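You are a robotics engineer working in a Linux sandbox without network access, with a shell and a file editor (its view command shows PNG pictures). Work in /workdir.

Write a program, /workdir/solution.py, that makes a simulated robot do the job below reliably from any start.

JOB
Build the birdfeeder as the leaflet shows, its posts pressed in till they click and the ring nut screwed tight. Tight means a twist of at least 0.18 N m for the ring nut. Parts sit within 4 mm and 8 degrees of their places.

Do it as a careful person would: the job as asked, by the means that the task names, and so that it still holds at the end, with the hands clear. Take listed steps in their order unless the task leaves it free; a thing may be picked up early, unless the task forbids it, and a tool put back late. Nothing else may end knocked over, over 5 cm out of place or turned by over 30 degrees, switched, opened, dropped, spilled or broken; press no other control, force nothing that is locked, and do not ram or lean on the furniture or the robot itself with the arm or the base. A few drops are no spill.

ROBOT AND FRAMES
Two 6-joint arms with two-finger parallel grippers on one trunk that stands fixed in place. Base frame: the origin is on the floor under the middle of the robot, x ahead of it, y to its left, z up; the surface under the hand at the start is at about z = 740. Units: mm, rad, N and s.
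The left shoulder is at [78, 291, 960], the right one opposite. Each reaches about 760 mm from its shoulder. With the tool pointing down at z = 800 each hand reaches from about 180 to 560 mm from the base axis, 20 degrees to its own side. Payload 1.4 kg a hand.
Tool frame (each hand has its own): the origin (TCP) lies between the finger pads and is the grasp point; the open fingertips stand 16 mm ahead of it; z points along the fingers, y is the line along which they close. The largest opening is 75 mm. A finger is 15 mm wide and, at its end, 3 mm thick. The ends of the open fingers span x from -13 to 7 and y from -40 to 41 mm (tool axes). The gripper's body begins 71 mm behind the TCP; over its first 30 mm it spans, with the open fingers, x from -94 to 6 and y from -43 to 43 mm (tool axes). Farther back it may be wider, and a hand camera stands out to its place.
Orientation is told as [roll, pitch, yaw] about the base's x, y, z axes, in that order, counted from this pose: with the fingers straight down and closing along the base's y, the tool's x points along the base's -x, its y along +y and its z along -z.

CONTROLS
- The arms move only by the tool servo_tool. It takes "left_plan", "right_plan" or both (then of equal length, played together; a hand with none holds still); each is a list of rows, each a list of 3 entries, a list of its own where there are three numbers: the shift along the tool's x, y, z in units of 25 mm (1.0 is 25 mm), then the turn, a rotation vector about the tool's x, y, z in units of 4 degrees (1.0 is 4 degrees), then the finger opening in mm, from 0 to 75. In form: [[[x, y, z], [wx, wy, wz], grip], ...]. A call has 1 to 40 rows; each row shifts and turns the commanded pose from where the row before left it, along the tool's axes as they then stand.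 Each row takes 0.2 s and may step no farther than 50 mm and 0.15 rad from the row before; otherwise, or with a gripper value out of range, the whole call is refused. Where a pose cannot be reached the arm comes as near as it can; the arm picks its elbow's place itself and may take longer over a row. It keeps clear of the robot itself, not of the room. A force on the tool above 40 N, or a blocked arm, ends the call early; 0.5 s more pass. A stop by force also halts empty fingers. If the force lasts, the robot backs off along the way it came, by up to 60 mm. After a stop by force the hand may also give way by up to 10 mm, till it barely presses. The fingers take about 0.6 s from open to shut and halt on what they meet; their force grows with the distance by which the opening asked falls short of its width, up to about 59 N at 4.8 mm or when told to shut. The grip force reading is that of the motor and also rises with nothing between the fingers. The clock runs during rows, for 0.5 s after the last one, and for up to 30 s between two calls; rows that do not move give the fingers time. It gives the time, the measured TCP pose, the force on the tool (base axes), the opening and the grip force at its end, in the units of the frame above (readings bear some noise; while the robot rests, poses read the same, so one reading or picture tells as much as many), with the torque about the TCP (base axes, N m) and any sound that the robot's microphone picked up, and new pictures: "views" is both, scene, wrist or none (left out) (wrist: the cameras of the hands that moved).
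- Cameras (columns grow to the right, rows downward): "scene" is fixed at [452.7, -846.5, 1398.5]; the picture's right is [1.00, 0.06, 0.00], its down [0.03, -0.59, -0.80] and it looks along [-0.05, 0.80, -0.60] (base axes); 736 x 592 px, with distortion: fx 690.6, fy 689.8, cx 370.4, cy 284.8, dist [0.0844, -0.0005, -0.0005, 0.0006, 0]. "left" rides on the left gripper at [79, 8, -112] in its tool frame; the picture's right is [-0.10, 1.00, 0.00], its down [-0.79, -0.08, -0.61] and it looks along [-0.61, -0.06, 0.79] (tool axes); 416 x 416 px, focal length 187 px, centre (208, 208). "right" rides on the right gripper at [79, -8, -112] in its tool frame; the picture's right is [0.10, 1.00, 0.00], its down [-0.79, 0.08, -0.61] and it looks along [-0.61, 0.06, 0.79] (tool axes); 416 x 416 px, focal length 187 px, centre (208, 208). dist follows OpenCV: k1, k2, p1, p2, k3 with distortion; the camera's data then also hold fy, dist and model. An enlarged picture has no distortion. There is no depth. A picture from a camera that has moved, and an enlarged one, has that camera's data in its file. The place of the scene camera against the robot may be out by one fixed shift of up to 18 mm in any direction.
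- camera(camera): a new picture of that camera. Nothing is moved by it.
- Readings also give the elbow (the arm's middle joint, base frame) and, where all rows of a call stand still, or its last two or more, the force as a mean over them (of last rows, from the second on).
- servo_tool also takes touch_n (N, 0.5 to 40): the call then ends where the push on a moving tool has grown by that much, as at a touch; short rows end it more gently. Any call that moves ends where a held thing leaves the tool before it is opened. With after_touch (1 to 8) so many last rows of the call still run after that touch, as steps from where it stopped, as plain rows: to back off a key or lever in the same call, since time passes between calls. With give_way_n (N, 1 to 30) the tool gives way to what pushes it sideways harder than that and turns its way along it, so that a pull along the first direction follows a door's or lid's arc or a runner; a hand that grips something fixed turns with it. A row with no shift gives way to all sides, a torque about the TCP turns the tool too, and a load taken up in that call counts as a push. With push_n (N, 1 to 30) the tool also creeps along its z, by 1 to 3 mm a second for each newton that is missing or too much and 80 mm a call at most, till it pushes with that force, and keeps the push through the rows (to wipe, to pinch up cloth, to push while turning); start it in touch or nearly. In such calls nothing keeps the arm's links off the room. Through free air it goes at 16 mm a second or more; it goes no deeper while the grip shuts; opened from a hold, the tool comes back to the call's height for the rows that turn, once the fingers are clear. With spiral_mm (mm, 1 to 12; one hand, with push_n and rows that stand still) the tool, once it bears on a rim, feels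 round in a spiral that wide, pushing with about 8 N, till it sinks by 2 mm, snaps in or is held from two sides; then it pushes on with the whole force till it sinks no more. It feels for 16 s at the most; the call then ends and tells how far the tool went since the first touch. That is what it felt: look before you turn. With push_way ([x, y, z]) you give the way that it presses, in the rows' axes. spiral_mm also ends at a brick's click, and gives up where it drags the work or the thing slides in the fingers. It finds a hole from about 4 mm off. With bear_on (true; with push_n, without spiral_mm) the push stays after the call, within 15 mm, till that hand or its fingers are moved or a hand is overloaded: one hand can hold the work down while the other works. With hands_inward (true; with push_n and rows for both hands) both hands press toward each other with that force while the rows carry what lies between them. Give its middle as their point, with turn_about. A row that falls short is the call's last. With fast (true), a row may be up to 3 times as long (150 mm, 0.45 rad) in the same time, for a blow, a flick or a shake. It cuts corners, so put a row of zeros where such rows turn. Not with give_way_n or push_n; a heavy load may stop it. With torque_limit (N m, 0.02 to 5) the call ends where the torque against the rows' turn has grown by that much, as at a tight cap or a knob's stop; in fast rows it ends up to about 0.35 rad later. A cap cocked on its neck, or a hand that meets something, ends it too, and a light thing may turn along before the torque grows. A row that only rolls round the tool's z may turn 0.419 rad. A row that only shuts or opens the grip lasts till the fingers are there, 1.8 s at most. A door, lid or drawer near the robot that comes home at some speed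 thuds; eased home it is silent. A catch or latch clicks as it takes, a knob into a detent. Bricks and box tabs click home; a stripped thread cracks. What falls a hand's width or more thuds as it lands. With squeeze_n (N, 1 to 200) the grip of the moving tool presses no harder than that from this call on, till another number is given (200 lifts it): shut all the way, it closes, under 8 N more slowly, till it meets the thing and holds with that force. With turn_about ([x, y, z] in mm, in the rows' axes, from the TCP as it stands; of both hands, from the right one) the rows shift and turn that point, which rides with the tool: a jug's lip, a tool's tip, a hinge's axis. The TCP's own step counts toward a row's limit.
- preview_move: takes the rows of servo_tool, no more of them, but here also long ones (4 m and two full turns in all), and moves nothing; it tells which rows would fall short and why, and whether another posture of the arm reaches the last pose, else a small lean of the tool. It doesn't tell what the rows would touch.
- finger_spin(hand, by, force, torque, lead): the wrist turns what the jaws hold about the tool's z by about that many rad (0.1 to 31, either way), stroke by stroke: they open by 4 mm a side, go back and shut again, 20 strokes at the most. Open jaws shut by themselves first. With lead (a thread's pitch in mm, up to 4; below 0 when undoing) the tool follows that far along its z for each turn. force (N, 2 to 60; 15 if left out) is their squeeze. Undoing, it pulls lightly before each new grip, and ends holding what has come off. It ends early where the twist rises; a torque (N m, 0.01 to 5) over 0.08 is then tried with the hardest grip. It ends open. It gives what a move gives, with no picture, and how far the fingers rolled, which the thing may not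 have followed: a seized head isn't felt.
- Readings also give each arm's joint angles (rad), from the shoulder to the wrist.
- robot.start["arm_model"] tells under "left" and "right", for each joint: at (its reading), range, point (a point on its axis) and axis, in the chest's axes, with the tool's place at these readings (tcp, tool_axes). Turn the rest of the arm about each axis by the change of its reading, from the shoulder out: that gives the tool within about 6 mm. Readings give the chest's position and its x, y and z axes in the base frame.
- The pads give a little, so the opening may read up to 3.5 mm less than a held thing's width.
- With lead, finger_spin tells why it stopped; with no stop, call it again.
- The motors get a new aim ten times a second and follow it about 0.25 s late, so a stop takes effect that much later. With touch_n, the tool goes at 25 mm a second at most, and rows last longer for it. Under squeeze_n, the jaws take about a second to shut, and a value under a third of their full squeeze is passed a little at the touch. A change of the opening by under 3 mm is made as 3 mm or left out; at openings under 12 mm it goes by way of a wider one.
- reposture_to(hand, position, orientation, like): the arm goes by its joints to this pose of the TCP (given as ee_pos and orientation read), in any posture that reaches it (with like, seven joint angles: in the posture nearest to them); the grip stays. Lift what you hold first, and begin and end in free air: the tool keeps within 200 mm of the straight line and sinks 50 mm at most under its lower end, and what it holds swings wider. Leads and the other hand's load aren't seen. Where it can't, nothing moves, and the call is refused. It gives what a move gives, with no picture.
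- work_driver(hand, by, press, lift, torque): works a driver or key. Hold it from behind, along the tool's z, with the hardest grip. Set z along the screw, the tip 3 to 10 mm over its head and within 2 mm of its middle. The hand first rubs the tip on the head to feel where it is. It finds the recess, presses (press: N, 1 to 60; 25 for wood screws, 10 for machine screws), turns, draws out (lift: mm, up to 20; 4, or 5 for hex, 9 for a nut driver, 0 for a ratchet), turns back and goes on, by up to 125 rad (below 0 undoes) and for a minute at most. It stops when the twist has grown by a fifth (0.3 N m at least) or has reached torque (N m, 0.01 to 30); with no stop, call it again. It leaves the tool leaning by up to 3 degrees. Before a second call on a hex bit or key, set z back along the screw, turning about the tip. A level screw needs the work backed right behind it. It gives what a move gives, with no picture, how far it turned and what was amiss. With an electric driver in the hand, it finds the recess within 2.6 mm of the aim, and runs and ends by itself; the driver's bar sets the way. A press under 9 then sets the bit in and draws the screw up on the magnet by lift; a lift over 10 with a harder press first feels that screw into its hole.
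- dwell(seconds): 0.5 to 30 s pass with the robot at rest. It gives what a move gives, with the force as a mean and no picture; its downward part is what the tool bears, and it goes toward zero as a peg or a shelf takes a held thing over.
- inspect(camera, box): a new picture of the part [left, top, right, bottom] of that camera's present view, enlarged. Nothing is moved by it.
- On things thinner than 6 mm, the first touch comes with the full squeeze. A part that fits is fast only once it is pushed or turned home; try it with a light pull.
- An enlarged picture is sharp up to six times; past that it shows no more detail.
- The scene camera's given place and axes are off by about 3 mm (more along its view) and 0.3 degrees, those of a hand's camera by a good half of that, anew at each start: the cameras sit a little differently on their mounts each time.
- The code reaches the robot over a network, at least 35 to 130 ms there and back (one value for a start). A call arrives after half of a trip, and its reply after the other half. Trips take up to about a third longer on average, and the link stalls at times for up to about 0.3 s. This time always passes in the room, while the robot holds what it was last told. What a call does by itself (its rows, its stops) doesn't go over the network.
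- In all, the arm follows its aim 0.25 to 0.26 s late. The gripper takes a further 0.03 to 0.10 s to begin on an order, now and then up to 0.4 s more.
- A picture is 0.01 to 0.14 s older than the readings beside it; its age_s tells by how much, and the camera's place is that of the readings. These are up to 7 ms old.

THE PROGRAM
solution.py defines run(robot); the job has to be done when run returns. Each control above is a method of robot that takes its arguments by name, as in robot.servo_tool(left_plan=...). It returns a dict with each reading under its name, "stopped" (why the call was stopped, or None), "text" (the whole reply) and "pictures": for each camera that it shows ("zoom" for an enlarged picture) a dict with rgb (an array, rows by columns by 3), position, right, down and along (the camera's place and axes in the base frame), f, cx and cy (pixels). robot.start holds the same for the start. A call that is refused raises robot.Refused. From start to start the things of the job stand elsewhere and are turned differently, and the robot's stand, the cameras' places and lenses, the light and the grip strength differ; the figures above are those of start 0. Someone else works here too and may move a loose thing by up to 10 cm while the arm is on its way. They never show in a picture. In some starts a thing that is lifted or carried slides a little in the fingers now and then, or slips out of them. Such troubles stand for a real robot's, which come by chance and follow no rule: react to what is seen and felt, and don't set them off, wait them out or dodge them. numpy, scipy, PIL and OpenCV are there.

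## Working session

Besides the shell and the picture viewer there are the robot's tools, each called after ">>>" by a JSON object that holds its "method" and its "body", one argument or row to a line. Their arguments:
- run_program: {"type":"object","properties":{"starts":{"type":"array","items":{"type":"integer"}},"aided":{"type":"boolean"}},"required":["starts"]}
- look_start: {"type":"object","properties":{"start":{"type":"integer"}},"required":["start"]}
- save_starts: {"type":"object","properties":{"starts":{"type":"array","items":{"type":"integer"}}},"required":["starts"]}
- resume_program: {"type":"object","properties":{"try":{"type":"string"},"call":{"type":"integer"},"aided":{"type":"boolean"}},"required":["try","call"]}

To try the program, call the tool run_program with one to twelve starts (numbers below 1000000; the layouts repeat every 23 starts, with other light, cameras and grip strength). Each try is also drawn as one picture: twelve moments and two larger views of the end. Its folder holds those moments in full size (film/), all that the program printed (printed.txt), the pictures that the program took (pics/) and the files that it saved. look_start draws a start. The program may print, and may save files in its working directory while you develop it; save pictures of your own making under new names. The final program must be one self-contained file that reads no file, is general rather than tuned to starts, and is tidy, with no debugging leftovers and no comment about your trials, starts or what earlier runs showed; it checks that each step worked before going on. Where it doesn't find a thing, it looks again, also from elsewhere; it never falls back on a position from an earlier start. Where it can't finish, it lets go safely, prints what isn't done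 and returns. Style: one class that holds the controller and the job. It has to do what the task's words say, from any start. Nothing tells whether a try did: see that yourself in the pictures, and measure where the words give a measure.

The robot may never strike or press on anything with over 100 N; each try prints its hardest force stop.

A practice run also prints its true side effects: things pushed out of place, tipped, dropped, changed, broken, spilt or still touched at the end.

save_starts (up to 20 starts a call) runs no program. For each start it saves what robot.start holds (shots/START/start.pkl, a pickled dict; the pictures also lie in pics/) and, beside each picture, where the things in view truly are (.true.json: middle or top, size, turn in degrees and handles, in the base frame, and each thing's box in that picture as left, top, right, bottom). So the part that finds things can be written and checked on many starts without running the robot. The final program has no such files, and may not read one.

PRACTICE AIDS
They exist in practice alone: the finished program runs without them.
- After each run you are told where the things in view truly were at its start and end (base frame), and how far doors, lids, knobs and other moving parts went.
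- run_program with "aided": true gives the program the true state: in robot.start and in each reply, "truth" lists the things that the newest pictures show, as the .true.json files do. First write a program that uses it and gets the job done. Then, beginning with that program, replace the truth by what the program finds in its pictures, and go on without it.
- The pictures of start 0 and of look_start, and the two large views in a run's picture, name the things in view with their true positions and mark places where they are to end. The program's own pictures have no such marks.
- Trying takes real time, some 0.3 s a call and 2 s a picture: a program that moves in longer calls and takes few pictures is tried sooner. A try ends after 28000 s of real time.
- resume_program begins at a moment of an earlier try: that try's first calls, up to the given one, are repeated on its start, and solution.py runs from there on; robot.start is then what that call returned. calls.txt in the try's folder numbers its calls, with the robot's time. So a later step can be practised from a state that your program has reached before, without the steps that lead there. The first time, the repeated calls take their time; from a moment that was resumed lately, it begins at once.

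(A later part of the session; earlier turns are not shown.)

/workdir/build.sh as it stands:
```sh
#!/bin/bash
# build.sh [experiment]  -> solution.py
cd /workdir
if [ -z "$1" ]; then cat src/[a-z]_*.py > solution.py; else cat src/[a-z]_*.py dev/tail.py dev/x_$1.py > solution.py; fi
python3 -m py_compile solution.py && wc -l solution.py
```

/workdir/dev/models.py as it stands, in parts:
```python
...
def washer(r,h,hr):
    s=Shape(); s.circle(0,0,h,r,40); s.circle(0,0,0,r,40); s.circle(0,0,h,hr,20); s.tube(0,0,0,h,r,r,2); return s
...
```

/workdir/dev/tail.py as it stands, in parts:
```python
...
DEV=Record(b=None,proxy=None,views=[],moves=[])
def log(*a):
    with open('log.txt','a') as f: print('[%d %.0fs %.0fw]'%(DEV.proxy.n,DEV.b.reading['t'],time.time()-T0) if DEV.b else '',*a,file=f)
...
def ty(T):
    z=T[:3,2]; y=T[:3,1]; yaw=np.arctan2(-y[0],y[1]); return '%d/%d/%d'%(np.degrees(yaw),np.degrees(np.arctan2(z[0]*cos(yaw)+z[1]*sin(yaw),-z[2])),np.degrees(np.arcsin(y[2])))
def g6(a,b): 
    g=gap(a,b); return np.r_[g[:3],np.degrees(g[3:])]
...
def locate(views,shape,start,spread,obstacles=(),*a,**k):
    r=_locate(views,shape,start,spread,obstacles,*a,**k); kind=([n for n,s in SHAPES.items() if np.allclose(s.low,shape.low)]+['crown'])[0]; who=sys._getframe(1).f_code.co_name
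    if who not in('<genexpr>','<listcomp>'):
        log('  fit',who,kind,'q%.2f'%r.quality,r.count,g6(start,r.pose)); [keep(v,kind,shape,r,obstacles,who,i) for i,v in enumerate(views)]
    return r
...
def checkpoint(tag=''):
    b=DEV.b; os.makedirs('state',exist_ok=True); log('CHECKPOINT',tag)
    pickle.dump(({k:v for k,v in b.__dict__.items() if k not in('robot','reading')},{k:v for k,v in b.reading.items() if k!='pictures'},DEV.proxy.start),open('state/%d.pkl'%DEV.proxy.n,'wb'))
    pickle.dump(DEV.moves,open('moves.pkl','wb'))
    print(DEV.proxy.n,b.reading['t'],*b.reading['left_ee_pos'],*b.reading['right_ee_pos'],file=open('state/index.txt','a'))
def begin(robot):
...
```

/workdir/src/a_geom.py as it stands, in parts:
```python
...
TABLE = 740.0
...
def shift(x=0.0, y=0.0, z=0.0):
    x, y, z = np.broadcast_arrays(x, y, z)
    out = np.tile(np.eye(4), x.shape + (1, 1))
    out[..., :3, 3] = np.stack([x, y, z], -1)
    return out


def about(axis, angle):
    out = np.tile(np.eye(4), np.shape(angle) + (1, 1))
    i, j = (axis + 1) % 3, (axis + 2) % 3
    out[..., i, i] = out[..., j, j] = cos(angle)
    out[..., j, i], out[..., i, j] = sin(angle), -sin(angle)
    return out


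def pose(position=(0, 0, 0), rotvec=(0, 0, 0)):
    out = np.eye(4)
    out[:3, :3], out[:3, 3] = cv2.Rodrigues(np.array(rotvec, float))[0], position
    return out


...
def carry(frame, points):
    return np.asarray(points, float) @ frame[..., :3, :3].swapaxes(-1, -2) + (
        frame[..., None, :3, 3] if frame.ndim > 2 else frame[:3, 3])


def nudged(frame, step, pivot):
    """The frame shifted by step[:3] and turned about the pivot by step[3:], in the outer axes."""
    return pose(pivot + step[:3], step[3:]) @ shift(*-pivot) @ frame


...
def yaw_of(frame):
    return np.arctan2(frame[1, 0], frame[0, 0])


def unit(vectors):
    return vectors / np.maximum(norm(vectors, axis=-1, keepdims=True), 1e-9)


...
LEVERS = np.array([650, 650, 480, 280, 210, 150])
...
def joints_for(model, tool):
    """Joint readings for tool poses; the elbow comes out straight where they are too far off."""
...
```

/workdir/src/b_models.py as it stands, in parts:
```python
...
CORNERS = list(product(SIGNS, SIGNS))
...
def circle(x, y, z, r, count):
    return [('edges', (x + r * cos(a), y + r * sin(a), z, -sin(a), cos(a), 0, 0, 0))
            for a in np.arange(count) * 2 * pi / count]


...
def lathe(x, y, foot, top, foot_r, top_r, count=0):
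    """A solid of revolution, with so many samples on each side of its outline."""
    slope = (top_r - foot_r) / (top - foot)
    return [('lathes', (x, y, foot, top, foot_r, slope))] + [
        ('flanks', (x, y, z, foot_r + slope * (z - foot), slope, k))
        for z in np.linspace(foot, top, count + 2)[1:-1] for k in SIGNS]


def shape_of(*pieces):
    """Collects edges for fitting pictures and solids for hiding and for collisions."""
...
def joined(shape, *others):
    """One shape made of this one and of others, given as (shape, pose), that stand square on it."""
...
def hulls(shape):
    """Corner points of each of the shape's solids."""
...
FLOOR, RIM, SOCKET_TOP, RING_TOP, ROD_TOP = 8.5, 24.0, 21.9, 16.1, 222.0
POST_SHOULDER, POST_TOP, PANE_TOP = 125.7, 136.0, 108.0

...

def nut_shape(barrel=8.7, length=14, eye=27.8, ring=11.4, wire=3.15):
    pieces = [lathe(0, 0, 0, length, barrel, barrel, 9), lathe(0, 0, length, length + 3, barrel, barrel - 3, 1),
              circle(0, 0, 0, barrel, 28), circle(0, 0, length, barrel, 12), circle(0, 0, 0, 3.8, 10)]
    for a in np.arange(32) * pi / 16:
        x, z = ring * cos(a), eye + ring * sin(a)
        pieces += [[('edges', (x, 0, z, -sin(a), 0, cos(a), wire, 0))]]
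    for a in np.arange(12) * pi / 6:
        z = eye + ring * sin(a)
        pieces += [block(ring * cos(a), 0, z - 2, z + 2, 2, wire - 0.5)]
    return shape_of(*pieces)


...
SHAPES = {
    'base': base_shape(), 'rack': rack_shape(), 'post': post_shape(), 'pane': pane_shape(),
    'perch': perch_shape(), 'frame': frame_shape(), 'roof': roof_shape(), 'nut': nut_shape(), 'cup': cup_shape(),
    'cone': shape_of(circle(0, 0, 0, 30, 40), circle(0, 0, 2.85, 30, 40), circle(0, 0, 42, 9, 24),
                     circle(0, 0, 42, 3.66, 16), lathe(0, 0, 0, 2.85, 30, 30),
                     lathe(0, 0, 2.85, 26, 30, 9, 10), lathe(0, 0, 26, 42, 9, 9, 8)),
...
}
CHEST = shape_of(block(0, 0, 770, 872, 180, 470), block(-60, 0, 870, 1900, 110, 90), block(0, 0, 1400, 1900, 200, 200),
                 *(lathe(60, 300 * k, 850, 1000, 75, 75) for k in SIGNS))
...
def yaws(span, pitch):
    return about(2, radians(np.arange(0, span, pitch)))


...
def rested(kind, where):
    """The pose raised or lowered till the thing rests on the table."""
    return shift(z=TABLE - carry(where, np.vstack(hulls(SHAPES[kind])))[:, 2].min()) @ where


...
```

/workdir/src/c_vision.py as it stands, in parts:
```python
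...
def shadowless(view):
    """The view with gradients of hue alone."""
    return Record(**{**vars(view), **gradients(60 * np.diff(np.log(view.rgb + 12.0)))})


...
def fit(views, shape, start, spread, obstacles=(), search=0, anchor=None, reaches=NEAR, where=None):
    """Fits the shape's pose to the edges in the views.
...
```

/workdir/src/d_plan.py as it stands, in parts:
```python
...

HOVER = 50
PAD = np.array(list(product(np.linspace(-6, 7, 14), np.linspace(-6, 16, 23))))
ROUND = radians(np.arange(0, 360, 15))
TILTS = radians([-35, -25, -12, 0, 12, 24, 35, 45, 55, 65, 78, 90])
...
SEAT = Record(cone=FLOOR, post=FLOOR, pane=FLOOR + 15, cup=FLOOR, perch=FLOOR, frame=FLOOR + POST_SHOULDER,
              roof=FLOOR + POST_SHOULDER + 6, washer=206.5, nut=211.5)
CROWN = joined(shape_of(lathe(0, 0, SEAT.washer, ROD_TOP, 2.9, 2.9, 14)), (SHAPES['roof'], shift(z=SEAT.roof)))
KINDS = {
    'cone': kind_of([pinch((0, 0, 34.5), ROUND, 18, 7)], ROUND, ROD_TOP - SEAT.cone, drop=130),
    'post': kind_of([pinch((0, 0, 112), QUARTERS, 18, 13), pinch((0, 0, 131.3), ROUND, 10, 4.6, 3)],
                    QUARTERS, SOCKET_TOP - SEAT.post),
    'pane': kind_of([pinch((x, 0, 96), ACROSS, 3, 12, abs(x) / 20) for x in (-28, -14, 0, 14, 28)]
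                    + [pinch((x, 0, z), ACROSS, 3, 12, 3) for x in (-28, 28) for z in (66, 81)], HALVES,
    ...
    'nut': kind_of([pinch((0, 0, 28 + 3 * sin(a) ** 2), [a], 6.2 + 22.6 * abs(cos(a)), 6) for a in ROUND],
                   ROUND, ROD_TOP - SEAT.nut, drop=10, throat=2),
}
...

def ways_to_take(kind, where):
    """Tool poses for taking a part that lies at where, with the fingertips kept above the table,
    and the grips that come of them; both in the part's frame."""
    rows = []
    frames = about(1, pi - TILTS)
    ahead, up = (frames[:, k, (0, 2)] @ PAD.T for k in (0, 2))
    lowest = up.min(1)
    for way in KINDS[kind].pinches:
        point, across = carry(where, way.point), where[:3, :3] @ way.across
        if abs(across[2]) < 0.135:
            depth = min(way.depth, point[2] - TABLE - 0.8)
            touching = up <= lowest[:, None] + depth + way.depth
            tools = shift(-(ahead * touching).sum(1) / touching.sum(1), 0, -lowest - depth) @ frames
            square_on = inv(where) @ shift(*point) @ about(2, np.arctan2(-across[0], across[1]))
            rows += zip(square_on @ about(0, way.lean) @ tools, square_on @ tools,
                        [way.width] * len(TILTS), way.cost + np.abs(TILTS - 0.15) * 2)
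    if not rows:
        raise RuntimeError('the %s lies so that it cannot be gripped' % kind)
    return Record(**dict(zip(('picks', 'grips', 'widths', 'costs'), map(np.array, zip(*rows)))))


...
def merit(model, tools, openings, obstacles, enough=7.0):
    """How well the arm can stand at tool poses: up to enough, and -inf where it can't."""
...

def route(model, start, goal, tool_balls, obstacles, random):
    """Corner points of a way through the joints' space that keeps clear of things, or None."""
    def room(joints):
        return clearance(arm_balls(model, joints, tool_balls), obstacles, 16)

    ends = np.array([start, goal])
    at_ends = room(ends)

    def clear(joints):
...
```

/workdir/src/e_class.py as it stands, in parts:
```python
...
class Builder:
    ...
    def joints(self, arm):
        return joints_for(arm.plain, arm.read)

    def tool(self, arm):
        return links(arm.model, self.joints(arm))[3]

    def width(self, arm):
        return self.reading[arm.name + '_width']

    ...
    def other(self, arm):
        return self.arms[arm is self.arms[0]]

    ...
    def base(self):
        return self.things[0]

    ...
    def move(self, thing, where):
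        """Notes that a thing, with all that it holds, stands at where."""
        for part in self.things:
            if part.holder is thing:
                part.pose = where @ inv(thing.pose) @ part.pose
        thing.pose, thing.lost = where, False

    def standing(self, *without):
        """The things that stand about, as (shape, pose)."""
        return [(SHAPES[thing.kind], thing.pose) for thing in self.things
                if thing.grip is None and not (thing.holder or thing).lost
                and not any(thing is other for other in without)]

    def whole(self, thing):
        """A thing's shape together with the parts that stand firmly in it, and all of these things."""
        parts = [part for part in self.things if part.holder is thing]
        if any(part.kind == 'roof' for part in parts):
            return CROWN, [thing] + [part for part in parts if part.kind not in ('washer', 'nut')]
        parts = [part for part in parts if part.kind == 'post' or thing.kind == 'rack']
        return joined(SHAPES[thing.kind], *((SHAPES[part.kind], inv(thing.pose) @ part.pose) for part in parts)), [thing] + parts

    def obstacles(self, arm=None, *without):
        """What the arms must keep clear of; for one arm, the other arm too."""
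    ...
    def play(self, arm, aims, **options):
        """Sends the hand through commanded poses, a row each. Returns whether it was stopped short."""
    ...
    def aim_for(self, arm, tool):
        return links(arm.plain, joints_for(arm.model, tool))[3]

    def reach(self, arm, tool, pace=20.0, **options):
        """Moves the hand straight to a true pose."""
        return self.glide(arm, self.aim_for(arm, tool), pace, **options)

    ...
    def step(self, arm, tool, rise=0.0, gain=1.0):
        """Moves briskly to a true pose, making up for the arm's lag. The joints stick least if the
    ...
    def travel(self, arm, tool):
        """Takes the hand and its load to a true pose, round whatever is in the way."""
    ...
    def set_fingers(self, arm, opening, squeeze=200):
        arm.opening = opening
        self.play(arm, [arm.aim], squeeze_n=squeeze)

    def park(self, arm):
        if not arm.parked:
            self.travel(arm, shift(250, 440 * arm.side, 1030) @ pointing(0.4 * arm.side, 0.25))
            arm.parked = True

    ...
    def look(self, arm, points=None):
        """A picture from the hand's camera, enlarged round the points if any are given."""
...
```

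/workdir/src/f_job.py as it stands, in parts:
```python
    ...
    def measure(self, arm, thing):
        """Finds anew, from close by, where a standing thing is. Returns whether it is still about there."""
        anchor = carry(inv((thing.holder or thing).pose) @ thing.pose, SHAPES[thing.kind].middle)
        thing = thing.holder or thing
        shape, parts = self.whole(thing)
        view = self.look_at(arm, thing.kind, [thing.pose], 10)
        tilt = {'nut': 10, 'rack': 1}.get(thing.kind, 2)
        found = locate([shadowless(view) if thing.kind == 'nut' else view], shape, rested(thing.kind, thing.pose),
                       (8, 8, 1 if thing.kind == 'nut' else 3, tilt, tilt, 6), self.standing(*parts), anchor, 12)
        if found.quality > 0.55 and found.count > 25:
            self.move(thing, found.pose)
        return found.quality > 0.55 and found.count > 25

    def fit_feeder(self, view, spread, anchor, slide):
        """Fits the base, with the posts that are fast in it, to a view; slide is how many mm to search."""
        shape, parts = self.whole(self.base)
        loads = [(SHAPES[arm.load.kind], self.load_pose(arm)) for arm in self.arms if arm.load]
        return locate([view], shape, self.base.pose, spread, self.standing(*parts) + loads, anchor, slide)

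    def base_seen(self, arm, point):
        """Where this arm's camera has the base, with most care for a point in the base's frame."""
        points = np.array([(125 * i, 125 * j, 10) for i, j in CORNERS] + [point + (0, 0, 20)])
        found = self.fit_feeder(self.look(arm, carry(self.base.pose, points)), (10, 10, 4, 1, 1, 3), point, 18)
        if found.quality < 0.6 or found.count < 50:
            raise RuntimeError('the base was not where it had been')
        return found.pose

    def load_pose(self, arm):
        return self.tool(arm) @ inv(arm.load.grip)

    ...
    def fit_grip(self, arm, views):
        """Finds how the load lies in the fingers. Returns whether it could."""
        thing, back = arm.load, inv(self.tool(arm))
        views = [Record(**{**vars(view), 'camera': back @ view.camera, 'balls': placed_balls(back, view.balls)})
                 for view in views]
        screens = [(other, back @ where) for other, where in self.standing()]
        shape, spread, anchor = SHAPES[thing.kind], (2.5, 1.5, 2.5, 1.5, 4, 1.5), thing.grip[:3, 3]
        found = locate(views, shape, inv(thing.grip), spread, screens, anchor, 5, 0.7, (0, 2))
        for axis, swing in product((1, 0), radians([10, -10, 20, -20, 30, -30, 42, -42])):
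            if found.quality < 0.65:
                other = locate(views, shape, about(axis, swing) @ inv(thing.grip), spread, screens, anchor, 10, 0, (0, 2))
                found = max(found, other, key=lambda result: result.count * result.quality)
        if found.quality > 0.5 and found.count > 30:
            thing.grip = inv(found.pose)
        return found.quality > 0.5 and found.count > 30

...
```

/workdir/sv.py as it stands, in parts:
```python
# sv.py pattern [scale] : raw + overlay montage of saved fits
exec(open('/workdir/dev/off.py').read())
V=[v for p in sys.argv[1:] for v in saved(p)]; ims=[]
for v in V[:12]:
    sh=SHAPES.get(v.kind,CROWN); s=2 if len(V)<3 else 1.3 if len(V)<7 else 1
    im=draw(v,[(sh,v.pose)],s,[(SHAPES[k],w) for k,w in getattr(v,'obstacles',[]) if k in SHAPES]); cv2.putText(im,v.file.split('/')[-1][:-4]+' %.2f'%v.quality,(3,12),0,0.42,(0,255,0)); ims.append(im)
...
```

```bash
cd /workdir && python3 - <<'EOF'
p='src/b_models.py'; s=open(p).read()
s=s.replace("def nut_shape(barrel=8.7, length=14, eye=27.8, ring=11.4, wire=3.15):","def nut_shape(barrel=8.87, length=14.3, eye=28.35, ring=11.63, wire=3.2):").replace("circle(0, 0, 0, 3.8, 10)]","circle(0, 0, 0, 3.9, 10)]")
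s=s.replace('''    """The pose raised or lowered till the thing rests on the table."""
    return shift(z=TABLE - carry(where, np.vstack(hulls(SHAPES[kind])))[:, 2].min()) @ where
''','''    """The pose raised or lowered till the thing rests on the table; the nut also tips till it lies lowest."""
    axis, pivot = unit(np.cross(where[:3, 2], (0, 0, 1))), carry(where, (0, 0, 16))
    poses = np.array([nudged(where, np.r_[0, 0, 0, axis * radians(angle)], pivot)
                      for angle in (range(-25, 26) if kind == 'nut' else [0])])
    lowest = carry(poses, np.vstack(hulls(SHAPES[kind])))[..., 2].min(1)
    return shift(z=TABLE - lowest.max()) @ poses[lowest.argmax()]
''')
open(p,'w').write(s)
p='src/f_job.py'; s=open(p).read()
s=s.replace('''        tilt = {'nut': 10, 'rack': 1}.get(thing.kind, 2)
        found = locate([shadowless(view) if thing.kind == 'nut' else view], shape, rested(thing.kind, thing.pose),
                       (8, 8, 1 if thing.kind == 'nut' else 3, tilt, tilt, 6), self.standing(*parts), anchor, 12)
''','''        view = shadowless(view) if thing.kind == 'nut' else view
        tilt = {'nut': 10, 'rack': 1}.get(thing.kind, 2)
        found = locate([view], shape, rested(thing.kind, thing.pose), (8, 8, 3, tilt, tilt, 6),
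                       self.standing(*parts), anchor, 12)
        if thing.kind == 'nut':
            found = fit([view], shape, rested('nut', found.pose), (3, 3, 0.3, 0.3, 0.3, 3), self.standing(thing), 6)
''')
s=s.replace('''                found = max(found, other, key=lambda result: result.count * result.quality)
        if found.quality > 0.5''','''                found = other if other.count * other.quality > 1.15 * found.count * found.quality else found
        if found.quality > 0.5''')
open(p,'w').write(s)
EOF
./build.sh nut2
```

```text
1686 solution.py
```

>>> {"method": "resume_program", "body": {
  "try": "038_start0",
  "call": 785,
  "aided": true
}}

```text
start 0: the program ran to its end; ended at 1154 s after 51 calls; force stops 0; side effects: birds nut is still touched; picture: runs/040_start0/film.png
truly, at the start (base frame, mm): birdfeeder base middle [435.0, 100.0, 851.0], turned -90.0 degrees; seed cone middle [310.0, 356.0, 761.0], turned 91.0 degrees; amber pane middle [468.0, -137.0, 798.0], turned -91.0 degrees; bird perch middle [251.0, -178.0, 761.0], turned -146.0 degrees; amber pane middle [467.0, -261.0, 798.0], turned -91.0 degrees; bird perch middle [589.0, 35.0, 761.0], turned -104.0 degrees; amber pane middle [416.0, -137.0, 798.0], turned -91.0 degrees; bird perch middle [252.0, 0.0, 761.0], turned -43.0 degrees; amber pane middle [415.0, -261.0, 798.0], turned -91.0 degrees; bird perch middle [654.0, -365.0, 761.0], turned -112.0 degrees; jelly cup middle [609.0, 178.0, 753.0], turned 144.0 degrees; jelly cup middle [259.0, 202.0, 753.0], turned -123.0 degrees; top frame middle [291.0, 491.0, 746.0], turned -169.0 degrees; birdfeeder roof middle [606.0, 424.0, 773.0], turned -77.0 degrees; roof washer middle [252.0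, 98.0, 742.0], turned 177.0 degrees; corner post middle [526.0, -95.0, 812.0], turned -91.0 degrees
truly, at the end (base frame, mm): birdfeeder base middle [439.0, 100.0, 851.0], turned -91.0 degrees; seed cone middle [439.0, 100.0, 769.0], turned 165.0 degrees; bird perch middle [546.0, 98.0, 769.0], turned -91.0 degrees; bird perch middle [437.0, -7.0, 769.0], turned 179.0 degrees; amber pane middle [437.0, 55.0, 818.0], turned 179.0 degrees; bird perch middle [332.0, 102.0, 769.0], turned -91.0 degrees; jelly cup middle [362.0, 180.0, 761.0], turned 101.0 degrees; jelly cup middle [358.0, 23.0, 761.0], turned -172.0 degrees; birdfeeder roof middle [439.0, 99.0, 913.0], turned -91.0 degrees; roof washer middle [439.0, 99.0, 949.0], turned -139.0 degrees; corner post middle [483.0, 54.0, 816.0], turned -1.0 degrees; corner post middle [393.0, 56.0, 816.0], turned -90.0 degrees; ring nut middle [439.0, 100.0, 979.0], turned 1.0 degrees; leaflet middle [796.0, 79.0, 873.0], turned -77.0 degrees; parts holder middle [420.0, -199.0, 749.0], turned -91.0 degrees
```

```bash
cd /workdir && cut -c1-170 runs/040_start0/log.txt | grep -v "fit_feeder\|measure_load $" | sed 's/ [0-9]*w\]/]/; s/  */ /g' | tail -n +4; cat > sm.py <<'EOF'
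import cv2,glob,sys,numpy as np
F=[f for p in sys.argv[1:] for f in sorted(glob.glob('/workdir/runs/'+p))][:24]
c=4 if len(F)<=12 else 6; s=1600//c
ims=[cv2.putText(cv2.resize(cv2.imread(f),(s,s),interpolation=cv2.INTER_AREA)[::-1,::-1].copy(),f.split('/')[-1][:-4],(3,12),0,0.45,(0,255,0)) for f in F]; ims+=[ims[0]*0]*(-len(ims)%c)
cv2.imwrite('/workdir/pics/a.png',np.vstack([np.hstack(ims[i:i+c]) for i in range(0,len(ims),c)]))
EOF
python3 sm.py '040_start0/s/*.png'
```

```text
[787 1134s] step<run [-1.58 -0.25 15.1 ] rot [ 0.2 -0.09 0.18] F [-1.1, 3.1, 0.1] lag [ 0.01 1.91 -0.6 ] w 28.5
[789 1134s] fit fit_grip nut q0.71 107 [ 0.27 0.15 -0.68 -0.22 -0.73 -0.09]
[789 1134s] seen True [-2.02 0.3 13.05] rot [ 0.54 -0.73 0.5 ] F [-1.1, 3.1, 0.1] lag [-0.23 2.39 0.55] w 28.5
[790 1134s] above TRUTH {'washer': ([439.0, 100.0, 949.0], -139.0), 'nut': ([439.0, 103.0, 986.0], 121.0)}
[791 1136s] step<run [-1.56 -0.05 14.69] rot [ 0.08 -0.4 0.58] F [0.1, -1.5, 1.0] lag [ 0.01 1.25 -1.18] w 28.5
[793 1136s] fit fit_grip nut q0.72 112 [ 0.22 -0.03 -0.49 0.11 0.15 -0.15]
[793 1136s] seen True [-0.79 -0.03 13.62] rot [-0.14 -0.36 0.48] F [0.1, -1.5, 1.0] lag [-0.13 1.5 -0.09] w 28.5
[794 1136s] above TRUTH {'washer': ([439.0, 100.0, 949.0], -139.0), 'nut': ([439.0, 102.0, 987.0], 121.0)}
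[795 1138s] step<run [-0.22 -0.54 15.2 ] rot [-0.14 -0.35 -0.01] F [-1.0, -0.6, 1.1] lag [ 0.52 1.34 -1.99] w 28.5
[797 1138s] fit fit_grip nut q0.75 116 [-0.01 0. 0.04 0.04 -0.02 0.01]
[797 1138s] seen True [-0.19 0.03 13.92] rot [-0.11 -0.38 0. ] F [-1.0, -0.6, 1.1] lag [ 0.28 1.92 -0.87] w 28.5
[798 1138s] above TRUTH {'washer': ([439.0, 100.0, 949.0], -139.0), 'nut': ([439.0, 102.0, 987.0], 121.0)}
[800 1138s] CHECKPOINT above
[801 1140s] glide<run [-1.41 -0.39 12.6 ] rot [-0.1 -0.42 -0.11] F [-1.4, 0.1, 0.6] lag [ 0.72 0.74 -1.89] w 28.5
[803 1140s] fit fit_grip nut q0.71 108 [ 0.12 0.02 -0.24 0.3 0.11 0.02]
[803 1140s] seen True [-0.73 -0.4 11.38] rot [-0.18 -0.34 -0.31] F [-1.4, 0.1, 0.6] lag [ 0.39 1.24 -0.71] w 28.5
[804 1140s] down TRUTH {'washer': ([439.0, 100.0, 949.0], -139.0), 'nut': ([438.0, 102.0, 985.0], 120.0)}
[807 1141s] glide<run [-0.88 0.09 10.06] rot [-0.18 -0.37 -0.42] F [0.0, -0.9, 0.4] lag [-0.08 1.14 -1.79] w 28.5
[809 1141s] fit fit_grip nut q0.73 110 [-0.07 -0.03 0.15 -0.01 -0. 0.03]
[809 1141s] seen True [-0.05 0.13 8.64] rot [-0.16 -0.35 -0.3 ] F [0.0, -0.9, 0.4] lag [-0.1 1.64 -0.63] w 28.5
[810 1141s] down TRUTH {'washer': ([439.0, 100.0, 949.0], -139.0), 'nut': ([439.0, 102.0, 982.0], 120.0)}
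[813 1143s] glide<run [-0.15 -0.51 6.67] rot [ 0.34 0.23 -0.62] F [1.3, 0.0, 1.3] lag [ 0.32 1.74 -1.19] w 28.8
[815 1143s] fit fit_grip nut q0.65 95 [-0.23 0.31 0.18 -0.14 0.34 0.52]
[815 1143s] seen True [-0.11 -0.04 5.7 ] rot [ 0.58 0.81 -0.53] F [1.3, 0.0, 1.3] lag [ 0.17 2.15 -0.04] w 28.8
[816 1143s] down TRUTH {'washer': ([439.0, 100.0, 949.0], -139.0), 'nut': ([438.0, 101.0, 979.0], 120.0)}
[819 1145s] glide<run [-1.61 0.4 6.35] rot [ 0.8 0.54 -0.37] F [0.1, -0.3, 3.9] lag [-0.18 0.84 -2.99] w 28.8
[821 1145s] fit fit_grip nut q0.71 105 [ 0.26 0.06 -0.79 0.25 0.32 0.13]
[821 1145s] seen True [-0.12 -0.03 5.67] rot [ 0.67 0.86 -0.56] F [0.1, -0.3, 3.9] lag [-0.27 1.35 -2. ] w 28.8
[822 1145s] down TRUTH {'washer': ([439.0, 100.0, 949.0], -139.0), 'nut': ([438.0, 101.0, 979.0], 120.0)}
[824 1145s] CHECKPOINT down
[825 1148s] swung [0.63 0.43 6.58] rot [ 0.06 -0.72 -40.04] F [-3.3, -1.2, 0.1] lag [-1.58 0.83 -4.16] w 28.8
[825 1148s] [0.02, -0.13, 0.08]
[826 1148s] swung TRUTH {'washer': ([438.0, 99.0, 949.0], -139.0), 'nut': ([438.0, 101.0, 979.0], 80.0)}
[829 1151s] swung [0.75 0.49 6.31] rot [ 0.07 -1.37 -79.68] F [-0.2, -1.2, 2.1] lag [-3.74 -0.19 -3.86] w 28.8
[829 1151s] [0.03, 0.2, 0.08]
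[830 1151s] swung TRUTH {'washer': ([439.0, 99.0, 949.0], -139.0), 'nut': ([439.0, 100.0, 979.0], 40.0)}
[833 1153s] swung [ 1.92 -1.26 6.27] rot [ -0.33 -1.37 -119.05] F [-1.8, 1.6, 1.4] lag [-4.25 0.9 0.15] w 28.8
[833 1153s] [0.07, 0.23, 0.11]
[834 1153s] swung TRUTH {'washer': ([439.0, 99.0, 949.0], -139.0), 'nut': ([439.0, 100.0, 979.0], 1.0)}
[836 1153s] CHECKPOINT swung
```

View /workdir/pics/a.png

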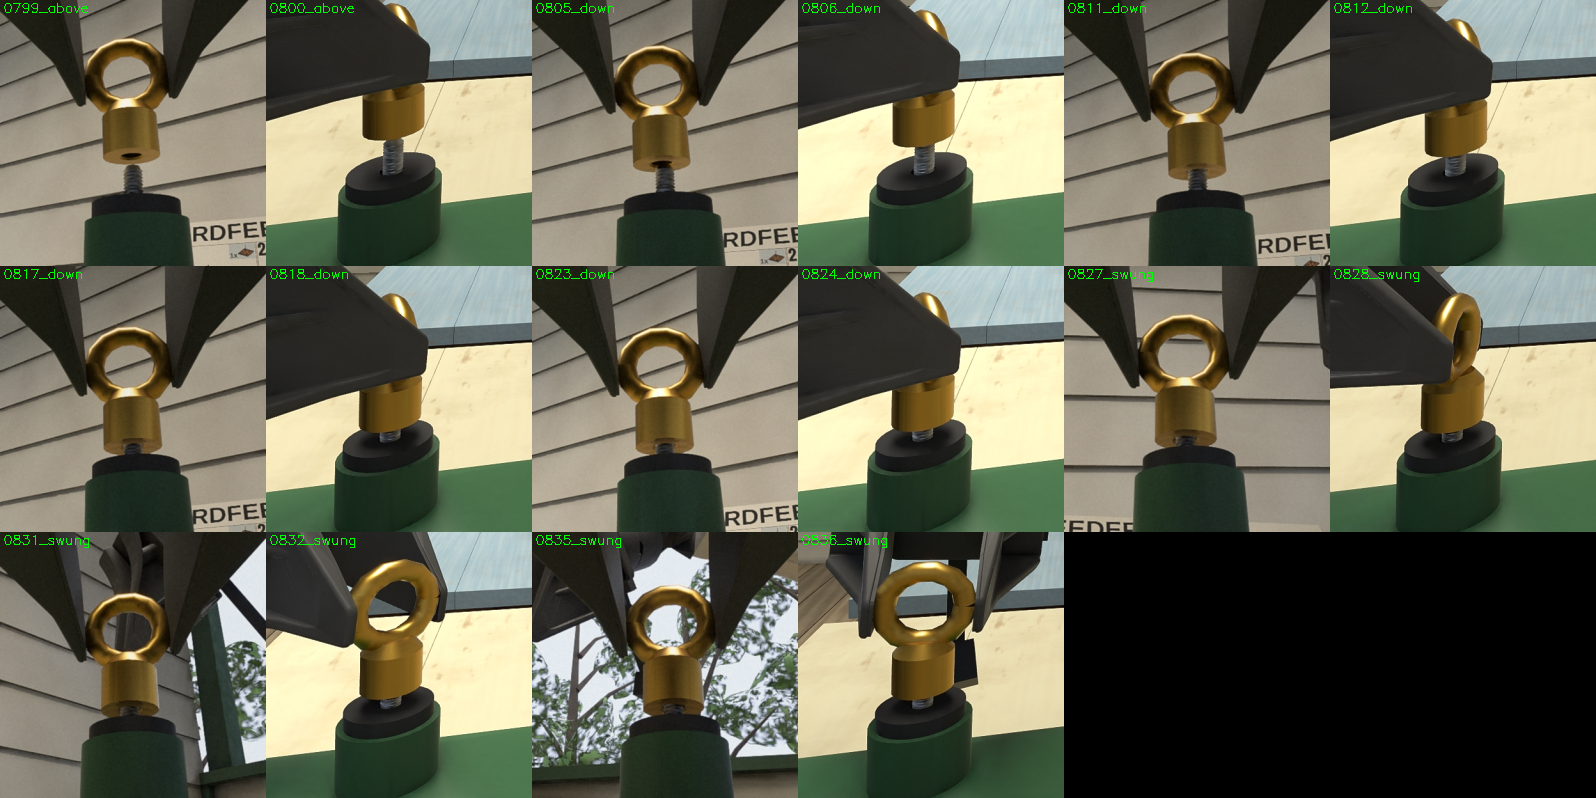

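```bash
cd /workdir && python3 - <<'EOF'
p='src/d_plan.py'; s=open(p).read()
s=s.replace('''def ways_to_take(kind, where):''','''def pad_poses(below, above):
    """Tool poses, one for each tilt, whose pads reach so far below the origin and lie evenly about it."""
    frames = about(1, pi - TILTS)
    ahead, up = (frames[:, k, (0, 2)] @ PAD.T for k in (0, 2))
    lowest = up.min(1)
    touching = up <= lowest[:, None] + below + above
    return shift(-(ahead * touching).sum(1) / touching.sum(1), 0, -lowest - below) @ frames


def ways_to_take(kind, where):''')
s=s.replace('''    frames = about(1, pi - TILTS)
    ahead, up = (frames[:, k, (0, 2)] @ PAD.T for k in (0, 2))
    lowest = up.min(1)
    for way in KINDS[kind].pinches:''','''    for way in KINDS[kind].pinches:''')
s=s.replace('''            depth = min(way.depth, point[2] - TABLE - 0.8)
            touching = up <= lowest[:, None] + depth + way.depth
            tools = shift(-(ahead * touching).sum(1) / touching.sum(1), 0, -lowest - depth) @ frames
''','''            tools = pad_poses(min(way.depth, point[2] - TABLE - 0.8), way.depth)
''')
s=s.replace("ROUND, ROD_TOP - SEAT.nut, drop=10, throat=2),","ROUND, ROD_TOP - SEAT.nut, drop=10, throat=3),")
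s=s.replace('''def route(model''','''def widest_stroke(model, base, obstacles):
    """The tool poses, in the base's frame, of the best clockwise stroke round the seated nut's ring, and its worth."""
    tools = yaws(360, 5)[::-1, None] @ shift(z=SEAT.nut + EYE) @ pad_poses(8, 8)
    value = np.minimum(*(merit(model, base @ shift(z=height) @ tools, STROKE_OPENING, obstacles) for height in (0, 6)))
    value = np.minimum.accumulate([np.roll(value, -k, 0) for k in range(31)]) + np.arange(31)[:, None, None]
    length, first, tilt = np.unravel_index(value.argmax(), value.shape)
    return np.roll(tools[:, tilt], -first, 0)[:length + 1], value.max()


def route(model''')
s=s.replace("HOVER = 50\n","HOVER, STROKE_OPENING = 50, 50.0\n")
open(p,'w').write(s)
p='src/b_models.py'; s=open(p).read()
s=s.replace('''def nut_shape(barrel=8.87, length=14.3, eye=28.35, ring=11.63, wire=3.2):
    pieces = [lathe(0, 0, 0, length, barrel, barrel, 9), lathe(0, 0, length, length + 3, barrel, barrel - 3, 1),
              circle(0, 0, 0, barrel, 28), circle(0, 0, length, barrel, 12), circle(0, 0, 0, 3.9, 10)]
''','''def barrel_pieces(radius=8.87, length=14.3):
    return [lathe(0, 0, 0, length, radius, radius, 9), lathe(0, 0, length, length + 3, radius, radius - 3, 1),
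            circle(0, 0, 0, radius, 28), circle(0, 0, length, radius, 12), circle(0, 0, 0, 3.9, 10)]


def nut_shape(eye=EYE, ring=11.63, wire=3.2):
    pieces = barrel_pieces()
''')
s=s.replace("POST_SHOULDER, POST_TOP, PANE_TOP = 125.7, 136.0, 108.0","POST_SHOULDER, POST_TOP, PANE_TOP, EYE = 125.7, 136.0, 108.0, 28.35")
s=s.replace("CHEST = shape_of(","BARREL = shape_of(*barrel_pieces())\nCHEST = shape_of(")
open(p,'w').write(s)
EOF
cat > src/g_nut.py <<'EOF'

    # ------------------------------------------------------------ screwing the nut

    def nut_height(self, arm, nut):
        """Finds anew where the feeder's top is, and how high the nut stands above the washer."""
        top = np.array([0, 0, SEAT.nut])
        view = self.look(arm, carry(self.base.pose, [top + (30 * i, 30 * j, z) for i, j in CORNERS for z in (-40, 25)]))
        found = self.fit_feeder(view, (3, 3, 2, 0.15, 0.15, 0.5), top, 6)
        if found.quality < 0.5:
            raise RuntimeError('the roof cannot be made out')
        self.move(self.base, found.pose)
        found = max((locate([view], BARREL, self.base.pose @ shift(*top + (0, 0, height)), (0.7, 0.7, 2, 0.5, 0.5, 0.1),
                            [], np.zeros(3), 1) for height in (0, 3, 6)), key=lambda result: result.count * result.quality)
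        if found.quality < 0.5:
            raise RuntimeError('the nut is not on the rod')
        return (inv(self.base.pose) @ found.pose)[2, 3] - SEAT.nut

    def sweep(self, arm, tools, **options):
        """Moves the hand through true poses. Returns how many of them it passed."""
        if not self.play(arm, self.aim_for(arm, tools), **options):
            return len(tools)
        return norm((joints_for(arm.model, tools) - self.joints(arm)) * LEVERS, axis=1).argmin()
EOF
cat > dev/x_nut3.py <<'EOF'
def tr(b,tag):
    T={t['name'].split()[-1]:t for t in DEV.proxy.truth or []}
    log(tag,'TRUTH',{k:(v.get('centre'),v.get('yaw'),v.get('tilt')) for k,v in T.items() if k in('nut','roof')})
def run(robot):
    b,resumed=begin(robot); p=b.p; arm=p.arm; nut=p.thing
    try:
        if arm.load:
            p.place=inv(b.base.pose)@b.load_pose(arm); p.place=shift(z=SEAT.nut+5)@about(2,yaw_of(p.place))
            b.set_fingers(arm,STROKE_OPENING); b.play(arm,[arm.aim]*2); arm.load,nut.grip,nut.holder,nut.pose=None,None,b.base,b.base.pose@p.place
            b.reach(arm,shift(z=30)@b.tool(arm),12); b.park(b.other(arm)); checkpoint('released')
        S=[(a,)+widest_stroke(a.model,b.base.pose,b.obstacles(None,nut)) for a in b.arms]; log([(a.name,len(t),v,ty(b.base.pose@t[0])) for a,t,v in S])
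        arm,tools,_=max(S,key=lambda x:x[2]); arm.opening=STROKE_OPENING
        b.travel(arm,b.base.pose@shift(z=36)@tools[0]); b.reach(arm,b.base.pose@shift(z=12)@tools[0],12)
        for i in range(16):
            h=b.nut_height(arm,nut); tr(b,'h %.2f'%h); checkpoint('stroke')
            W=b.base.pose@shift(z=h)@tools
            b.step(arm,W[0]); e0=g6(W[0],b.tool(arm)); b.set_fingers(arm,0); b.play(arm,[arm.aim]); e1=g6(W[0],b.tool(arm)); w=b.width(arm); t0=b.reading[arm.name+'_torque']
            n=b.sweep(arm,W[1:],torque_limit=0.25); r=b.reading
            log('stroke',n,len(W),'w',w,b.width(arm),e0[:3],e1[:3],g6(W[n],b.tool(arm)),'T',t0,r[arm.name+'_torque'],'F',r[arm.name+'_contact_force'])
            if n<len(W)-1: checkpoint('stopped'); b.look(arm); tr(b,'stop'); break
            b.set_fingers(arm,STROKE_OPENING); b.play(arm,[arm.aim]); b.sweep(arm,shift(z=3)@W[n::-1])
    except Exception: log(traceback.format_exc()); print('EXC'); checkpoint('exc')
EOF
./build.sh nut3
```

```text
1719 solution.py
```

>>> {"method": "resume_program", "body": {
  "try": "040_start0",
  "call": 836,
  "aided": true
}}

```text
start 0: the program ran to its end; ended at 1169 s after 7 calls; force stops 0; side effects: none; picture: runs/041_start0/film.png
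truly, at the start (base frame, mm): birdfeeder base middle [435.0, 100.0, 851.0], turned -90.0 degrees; seed cone middle [310.0, 356.0, 761.0], turned 91.0 degrees; amber pane middle [468.0, -137.0, 798.0], turned -91.0 degrees; bird perch middle [251.0, -178.0, 761.0], turned -146.0 degrees; amber pane middle [467.0, -261.0, 798.0], turned -91.0 degrees; bird perch middle [589.0, 35.0, 761.0], turned -104.0 degrees; amber pane middle [416.0, -137.0, 798.0], turned -91.0 degrees; bird perch middle [252.0, 0.0, 761.0], turned -43.0 degrees; amber pane middle [415.0, -261.0, 798.0], turned -91.0 degrees; bird perch middle [654.0, -365.0, 761.0], turned -112.0 degrees; jelly cup middle [609.0, 178.0, 753.0], turned 144.0 degrees; jelly cup middle [259.0, 202.0, 753.0], turned -123.0 degrees; top frame middle [291.0, 491.0, 746.0], turned -169.0 degrees; birdfeeder roof middle [606.0, 424.0, 773.0], turned -77.0 degrees; roof washer middle [252.0, 98.0, 742.0], turned 177.0 degrees; corner post middle [526.0, -95.0, 812.0], turned -91.0 degrees
truly, at the end (base frame, mm): birdfeeder base middle [439.0, 100.0, 851.0], turned -91.0 degrees; seed cone middle [439.0, 100.0, 769.0], turned 165.0 degrees; bird perch middle [546.0, 98.0, 769.0], turned -91.0 degrees; bird perch middle [437.0, -7.0, 769.0], turned 179.0 degrees; amber pane middle [437.0, 55.0, 818.0], turned 179.0 degrees; bird perch middle [332.0, 102.0, 769.0], turned -91.0 degrees; jelly cup middle [362.0, 180.0, 761.0], turned 101.0 degrees; jelly cup middle [358.0, 23.0, 761.0], turned -172.0 degrees; birdfeeder roof middle [439.0, 99.0, 913.0], turned -91.0 degrees; roof washer middle [439.0, 99.0, 949.0], turned -139.0 degrees; corner post middle [483.0, 54.0, 816.0], turned -1.0 degrees; corner post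 middle [393.0, 56.0, 816.0], turned -90.0 degrees; ring nut middle [439.0, 100.0, 979.0], turned 1.0 degrees; parts holder middle [420.0, -199.0, 749.0], turned -91.0 degrees; leaflet middle [796.0, 79.0, 873.0], turned -77.0 degrees
EXC
```

```bash
cd /workdir && cut -c1-200 runs/041_start0/log.txt | sed 's/ [0-9]*w\]/]/; s/  */ /g' | tail -n 20; python3 sv.py '041_start0/v/*'
```

```text
[836 1154s] resumed 040_start0 836 1153.4 [array([ 0.4, 0.2, -0.2]), array([0., 0., 0.])]
[840 1162s] CHECKPOINT released
[840 1162s] [('left', 28, np.float64(34.0), '39/54/-1'), ('right', 28, np.float64(32.123599863196624), '114/76/0')]
[843 1169s] fit fit_feeder crown q0.48 29 [ 2.04 -0.12 2.01 0.02 -0.02 0.07]
[843 1169s] Traceback (most recent call last):
 File "solution.py", line 1712, in run
 h=b.nut_height(arm,nut); tr(b,'h %.2f'%h); checkpoint('stroke')
 File "solution.py", line 1574, in nut_height
 raise RuntimeError('the roof cannot be made out')
RuntimeError: the roof cannot be made out

[843 1169s] CHECKPOINT exc
```

View /workdir/pics/a.png

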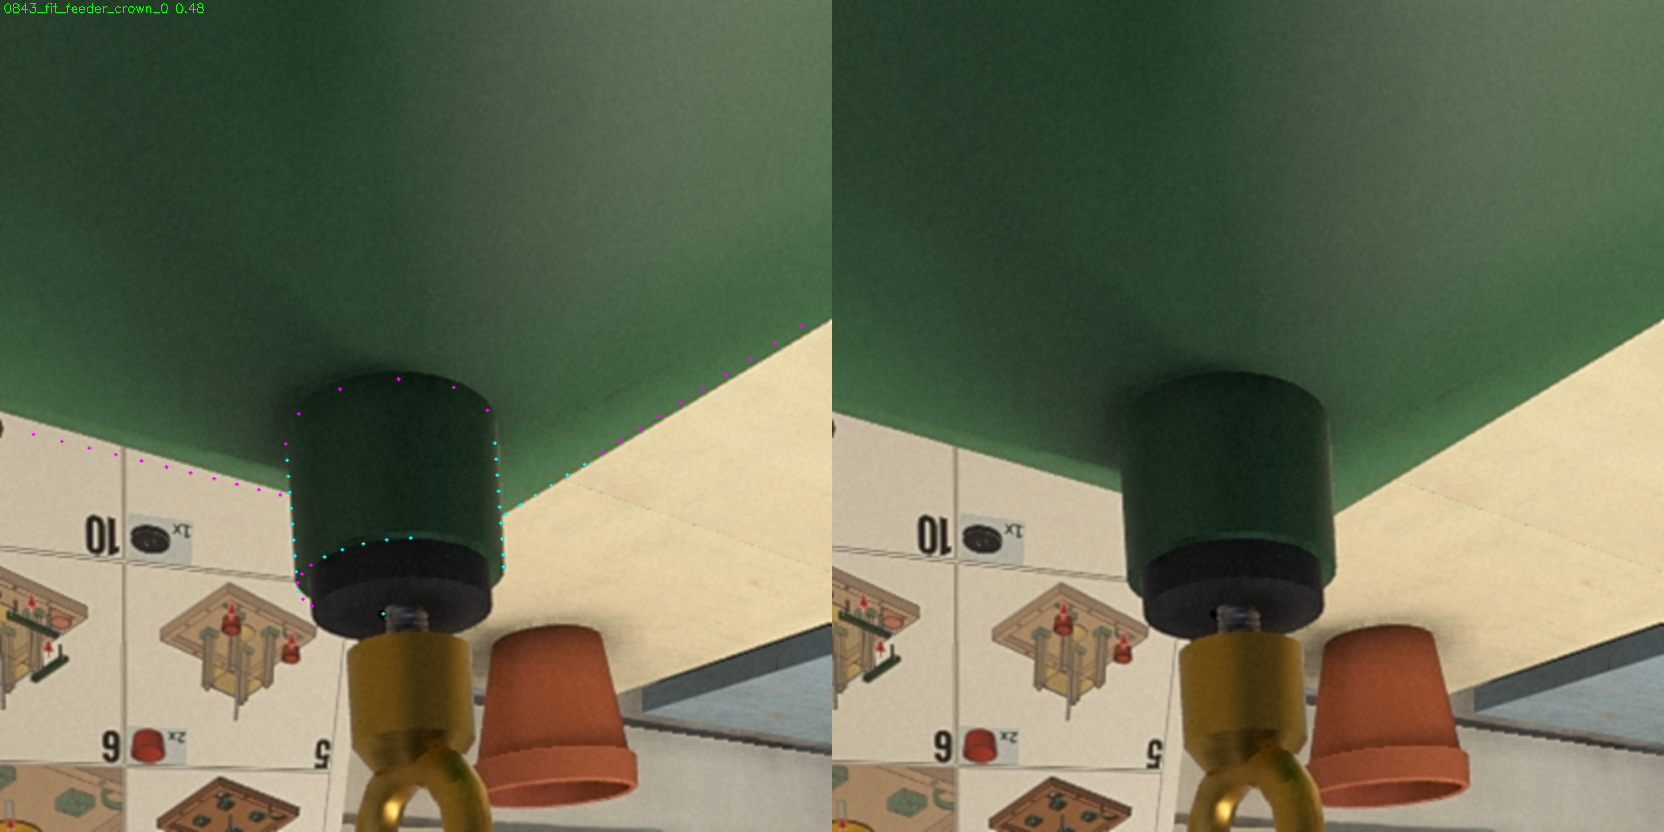

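```bash
cd /workdir && python3 - <<'EOF'
p='src/d_plan.py'; s=open(p).read()
s=s.replace("KINDS = {\n","CAPPED_CROWN = joined(CROWN, (SHAPES['washer'], shift(z=SEAT.washer)))\nKINDS = {\n")
open(p,'w').write(s)
p='src/e_class.py'; s=open(p).read()
s=s.replace('''        if any(part.kind == 'roof' for part in parts):
            return CROWN, [thing] + [part for part in parts if part.kind not in ('washer', 'nut')]
''','''        kinds = [part.kind for part in parts]
        if 'roof' in kinds:
            return CAPPED_CROWN if 'washer' in kinds else CROWN, [thing] + [part for part in parts if part.kind != 'nut']
''')
open(p,'w').write(s)
p='src/g_nut.py'; s=open(p).read()
s=s.replace("(3, 3, 2, 0.15, 0.15, 0.5), top, 6)","(3, 3, 2, 0.7, 0.7, 2), top, 6)")
open(p,'w').write(s)
p='dev/x_nut3.py'; s=open(p).read()
s=s.replace("b.reach(arm,b.base.pose@shift(z=12)@tools[0],12)","b.move(b.base,b.base_seen(arm,np.array([0,0,SEAT.nut]))); b.reach(arm,b.base.pose@shift(z=12)@tools[0],12)")
open(p,'w').write(s)
p='dev/tail.py'; s=open(p).read()
s=s.replace("if np.allclose(s.low,shape.low)]+['crown'])[0]","if np.allclose(s.low,shape.low)]+['barrel' if shape is BARREL else 'capped' if shape is CAPPED_CROWN else 'crown'])[0]")
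open(p,'w').write(s)
p='sv.py'; s=open(p).read()
s=s.replace("SHAPES.get(v.kind,CROWN)","{**SHAPES,'barrel':BARREL,'capped':CAPPED_CROWN}.get(v.kind,CROWN)")
open(p,'w').write(s)
EOF
./build.sh nut3
```

```text
1721 solution.py
```

>>> {"method": "resume_program", "body": {
  "try": "041_start0",
  "call": 840,
  "aided": true
}}

```text
start 0: the program ran to its end; ended at 1377 s after 97 calls; force stops 0; side effects: birds nut is still touched; picture: runs/042_start0/film.png
truly, at the start (base frame, mm): birdfeeder base middle [435.0, 100.0, 851.0], turned -90.0 degrees; seed cone middle [310.0, 356.0, 761.0], turned 91.0 degrees; amber pane middle [468.0, -137.0, 798.0], turned -91.0 degrees; bird perch middle [251.0, -178.0, 761.0], turned -146.0 degrees; amber pane middle [467.0, -261.0, 798.0], turned -91.0 degrees; bird perch middle [589.0, 35.0, 761.0], turned -104.0 degrees; amber pane middle [416.0, -137.0, 798.0], turned -91.0 degrees; bird perch middle [252.0, 0.0, 761.0], turned -43.0 degrees; amber pane middle [415.0, -261.0, 798.0], turned -91.0 degrees; bird perch middle [654.0, -365.0, 761.0], turned -112.0 degrees; jelly cup middle [609.0, 178.0, 753.0], turned 144.0 degrees; jelly cup middle [259.0, 202.0, 753.0], turned -123.0 degrees; top frame middle [291.0, 491.0, 746.0], turned -169.0 degrees; birdfeeder roof middle [606.0, 424.0, 773.0], turned -77.0 degrees; roof washer middle [252.0, 98.0, 742.0], turned 177.0 degrees; corner post middle [526.0, -95.0, 812.0], turned -91.0 degrees
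truly, at the end (base frame, mm): birdfeeder base middle [448.0, 88.0, 851.0], turned -93.0 degrees; seed cone middle [448.0, 87.0, 769.0], turned 163.0 degrees; bird perch middle [555.0, 81.0, 769.0], turned -93.0 degrees; bird perch middle [442.0, -19.0, 769.0], turned 177.0 degrees; amber pane middle [446.0, 43.0, 818.0], turned 177.0 degrees; bird perch middle [341.0, 93.0, 769.0], turned -93.0 degrees; jelly cup middle [374.0, 170.0, 761.0], turned 99.0 degrees; jelly cup middle [365.0, 13.0, 761.0], turned -174.0 degrees; birdfeeder roof middle [448.0, 87.0, 913.0], turned -93.0 degrees; roof washer middle [448.0, 88.0, 948.0], turned -142.0 degrees; corner post middle [491.0, 40.0, 816.0], turned -3.0 degrees; corner post middle [401.0, 45.0, 816.0], turned -92.0 degrees; ring nut middle [448.0, 88.0, 973.0], turned 94.0 degrees; parts holder middle [420.0, -199.0, 749.0], turned -91.0 degrees; leaflet middle [796.0, 79.0, 873.0], turned -77.0 degrees
```

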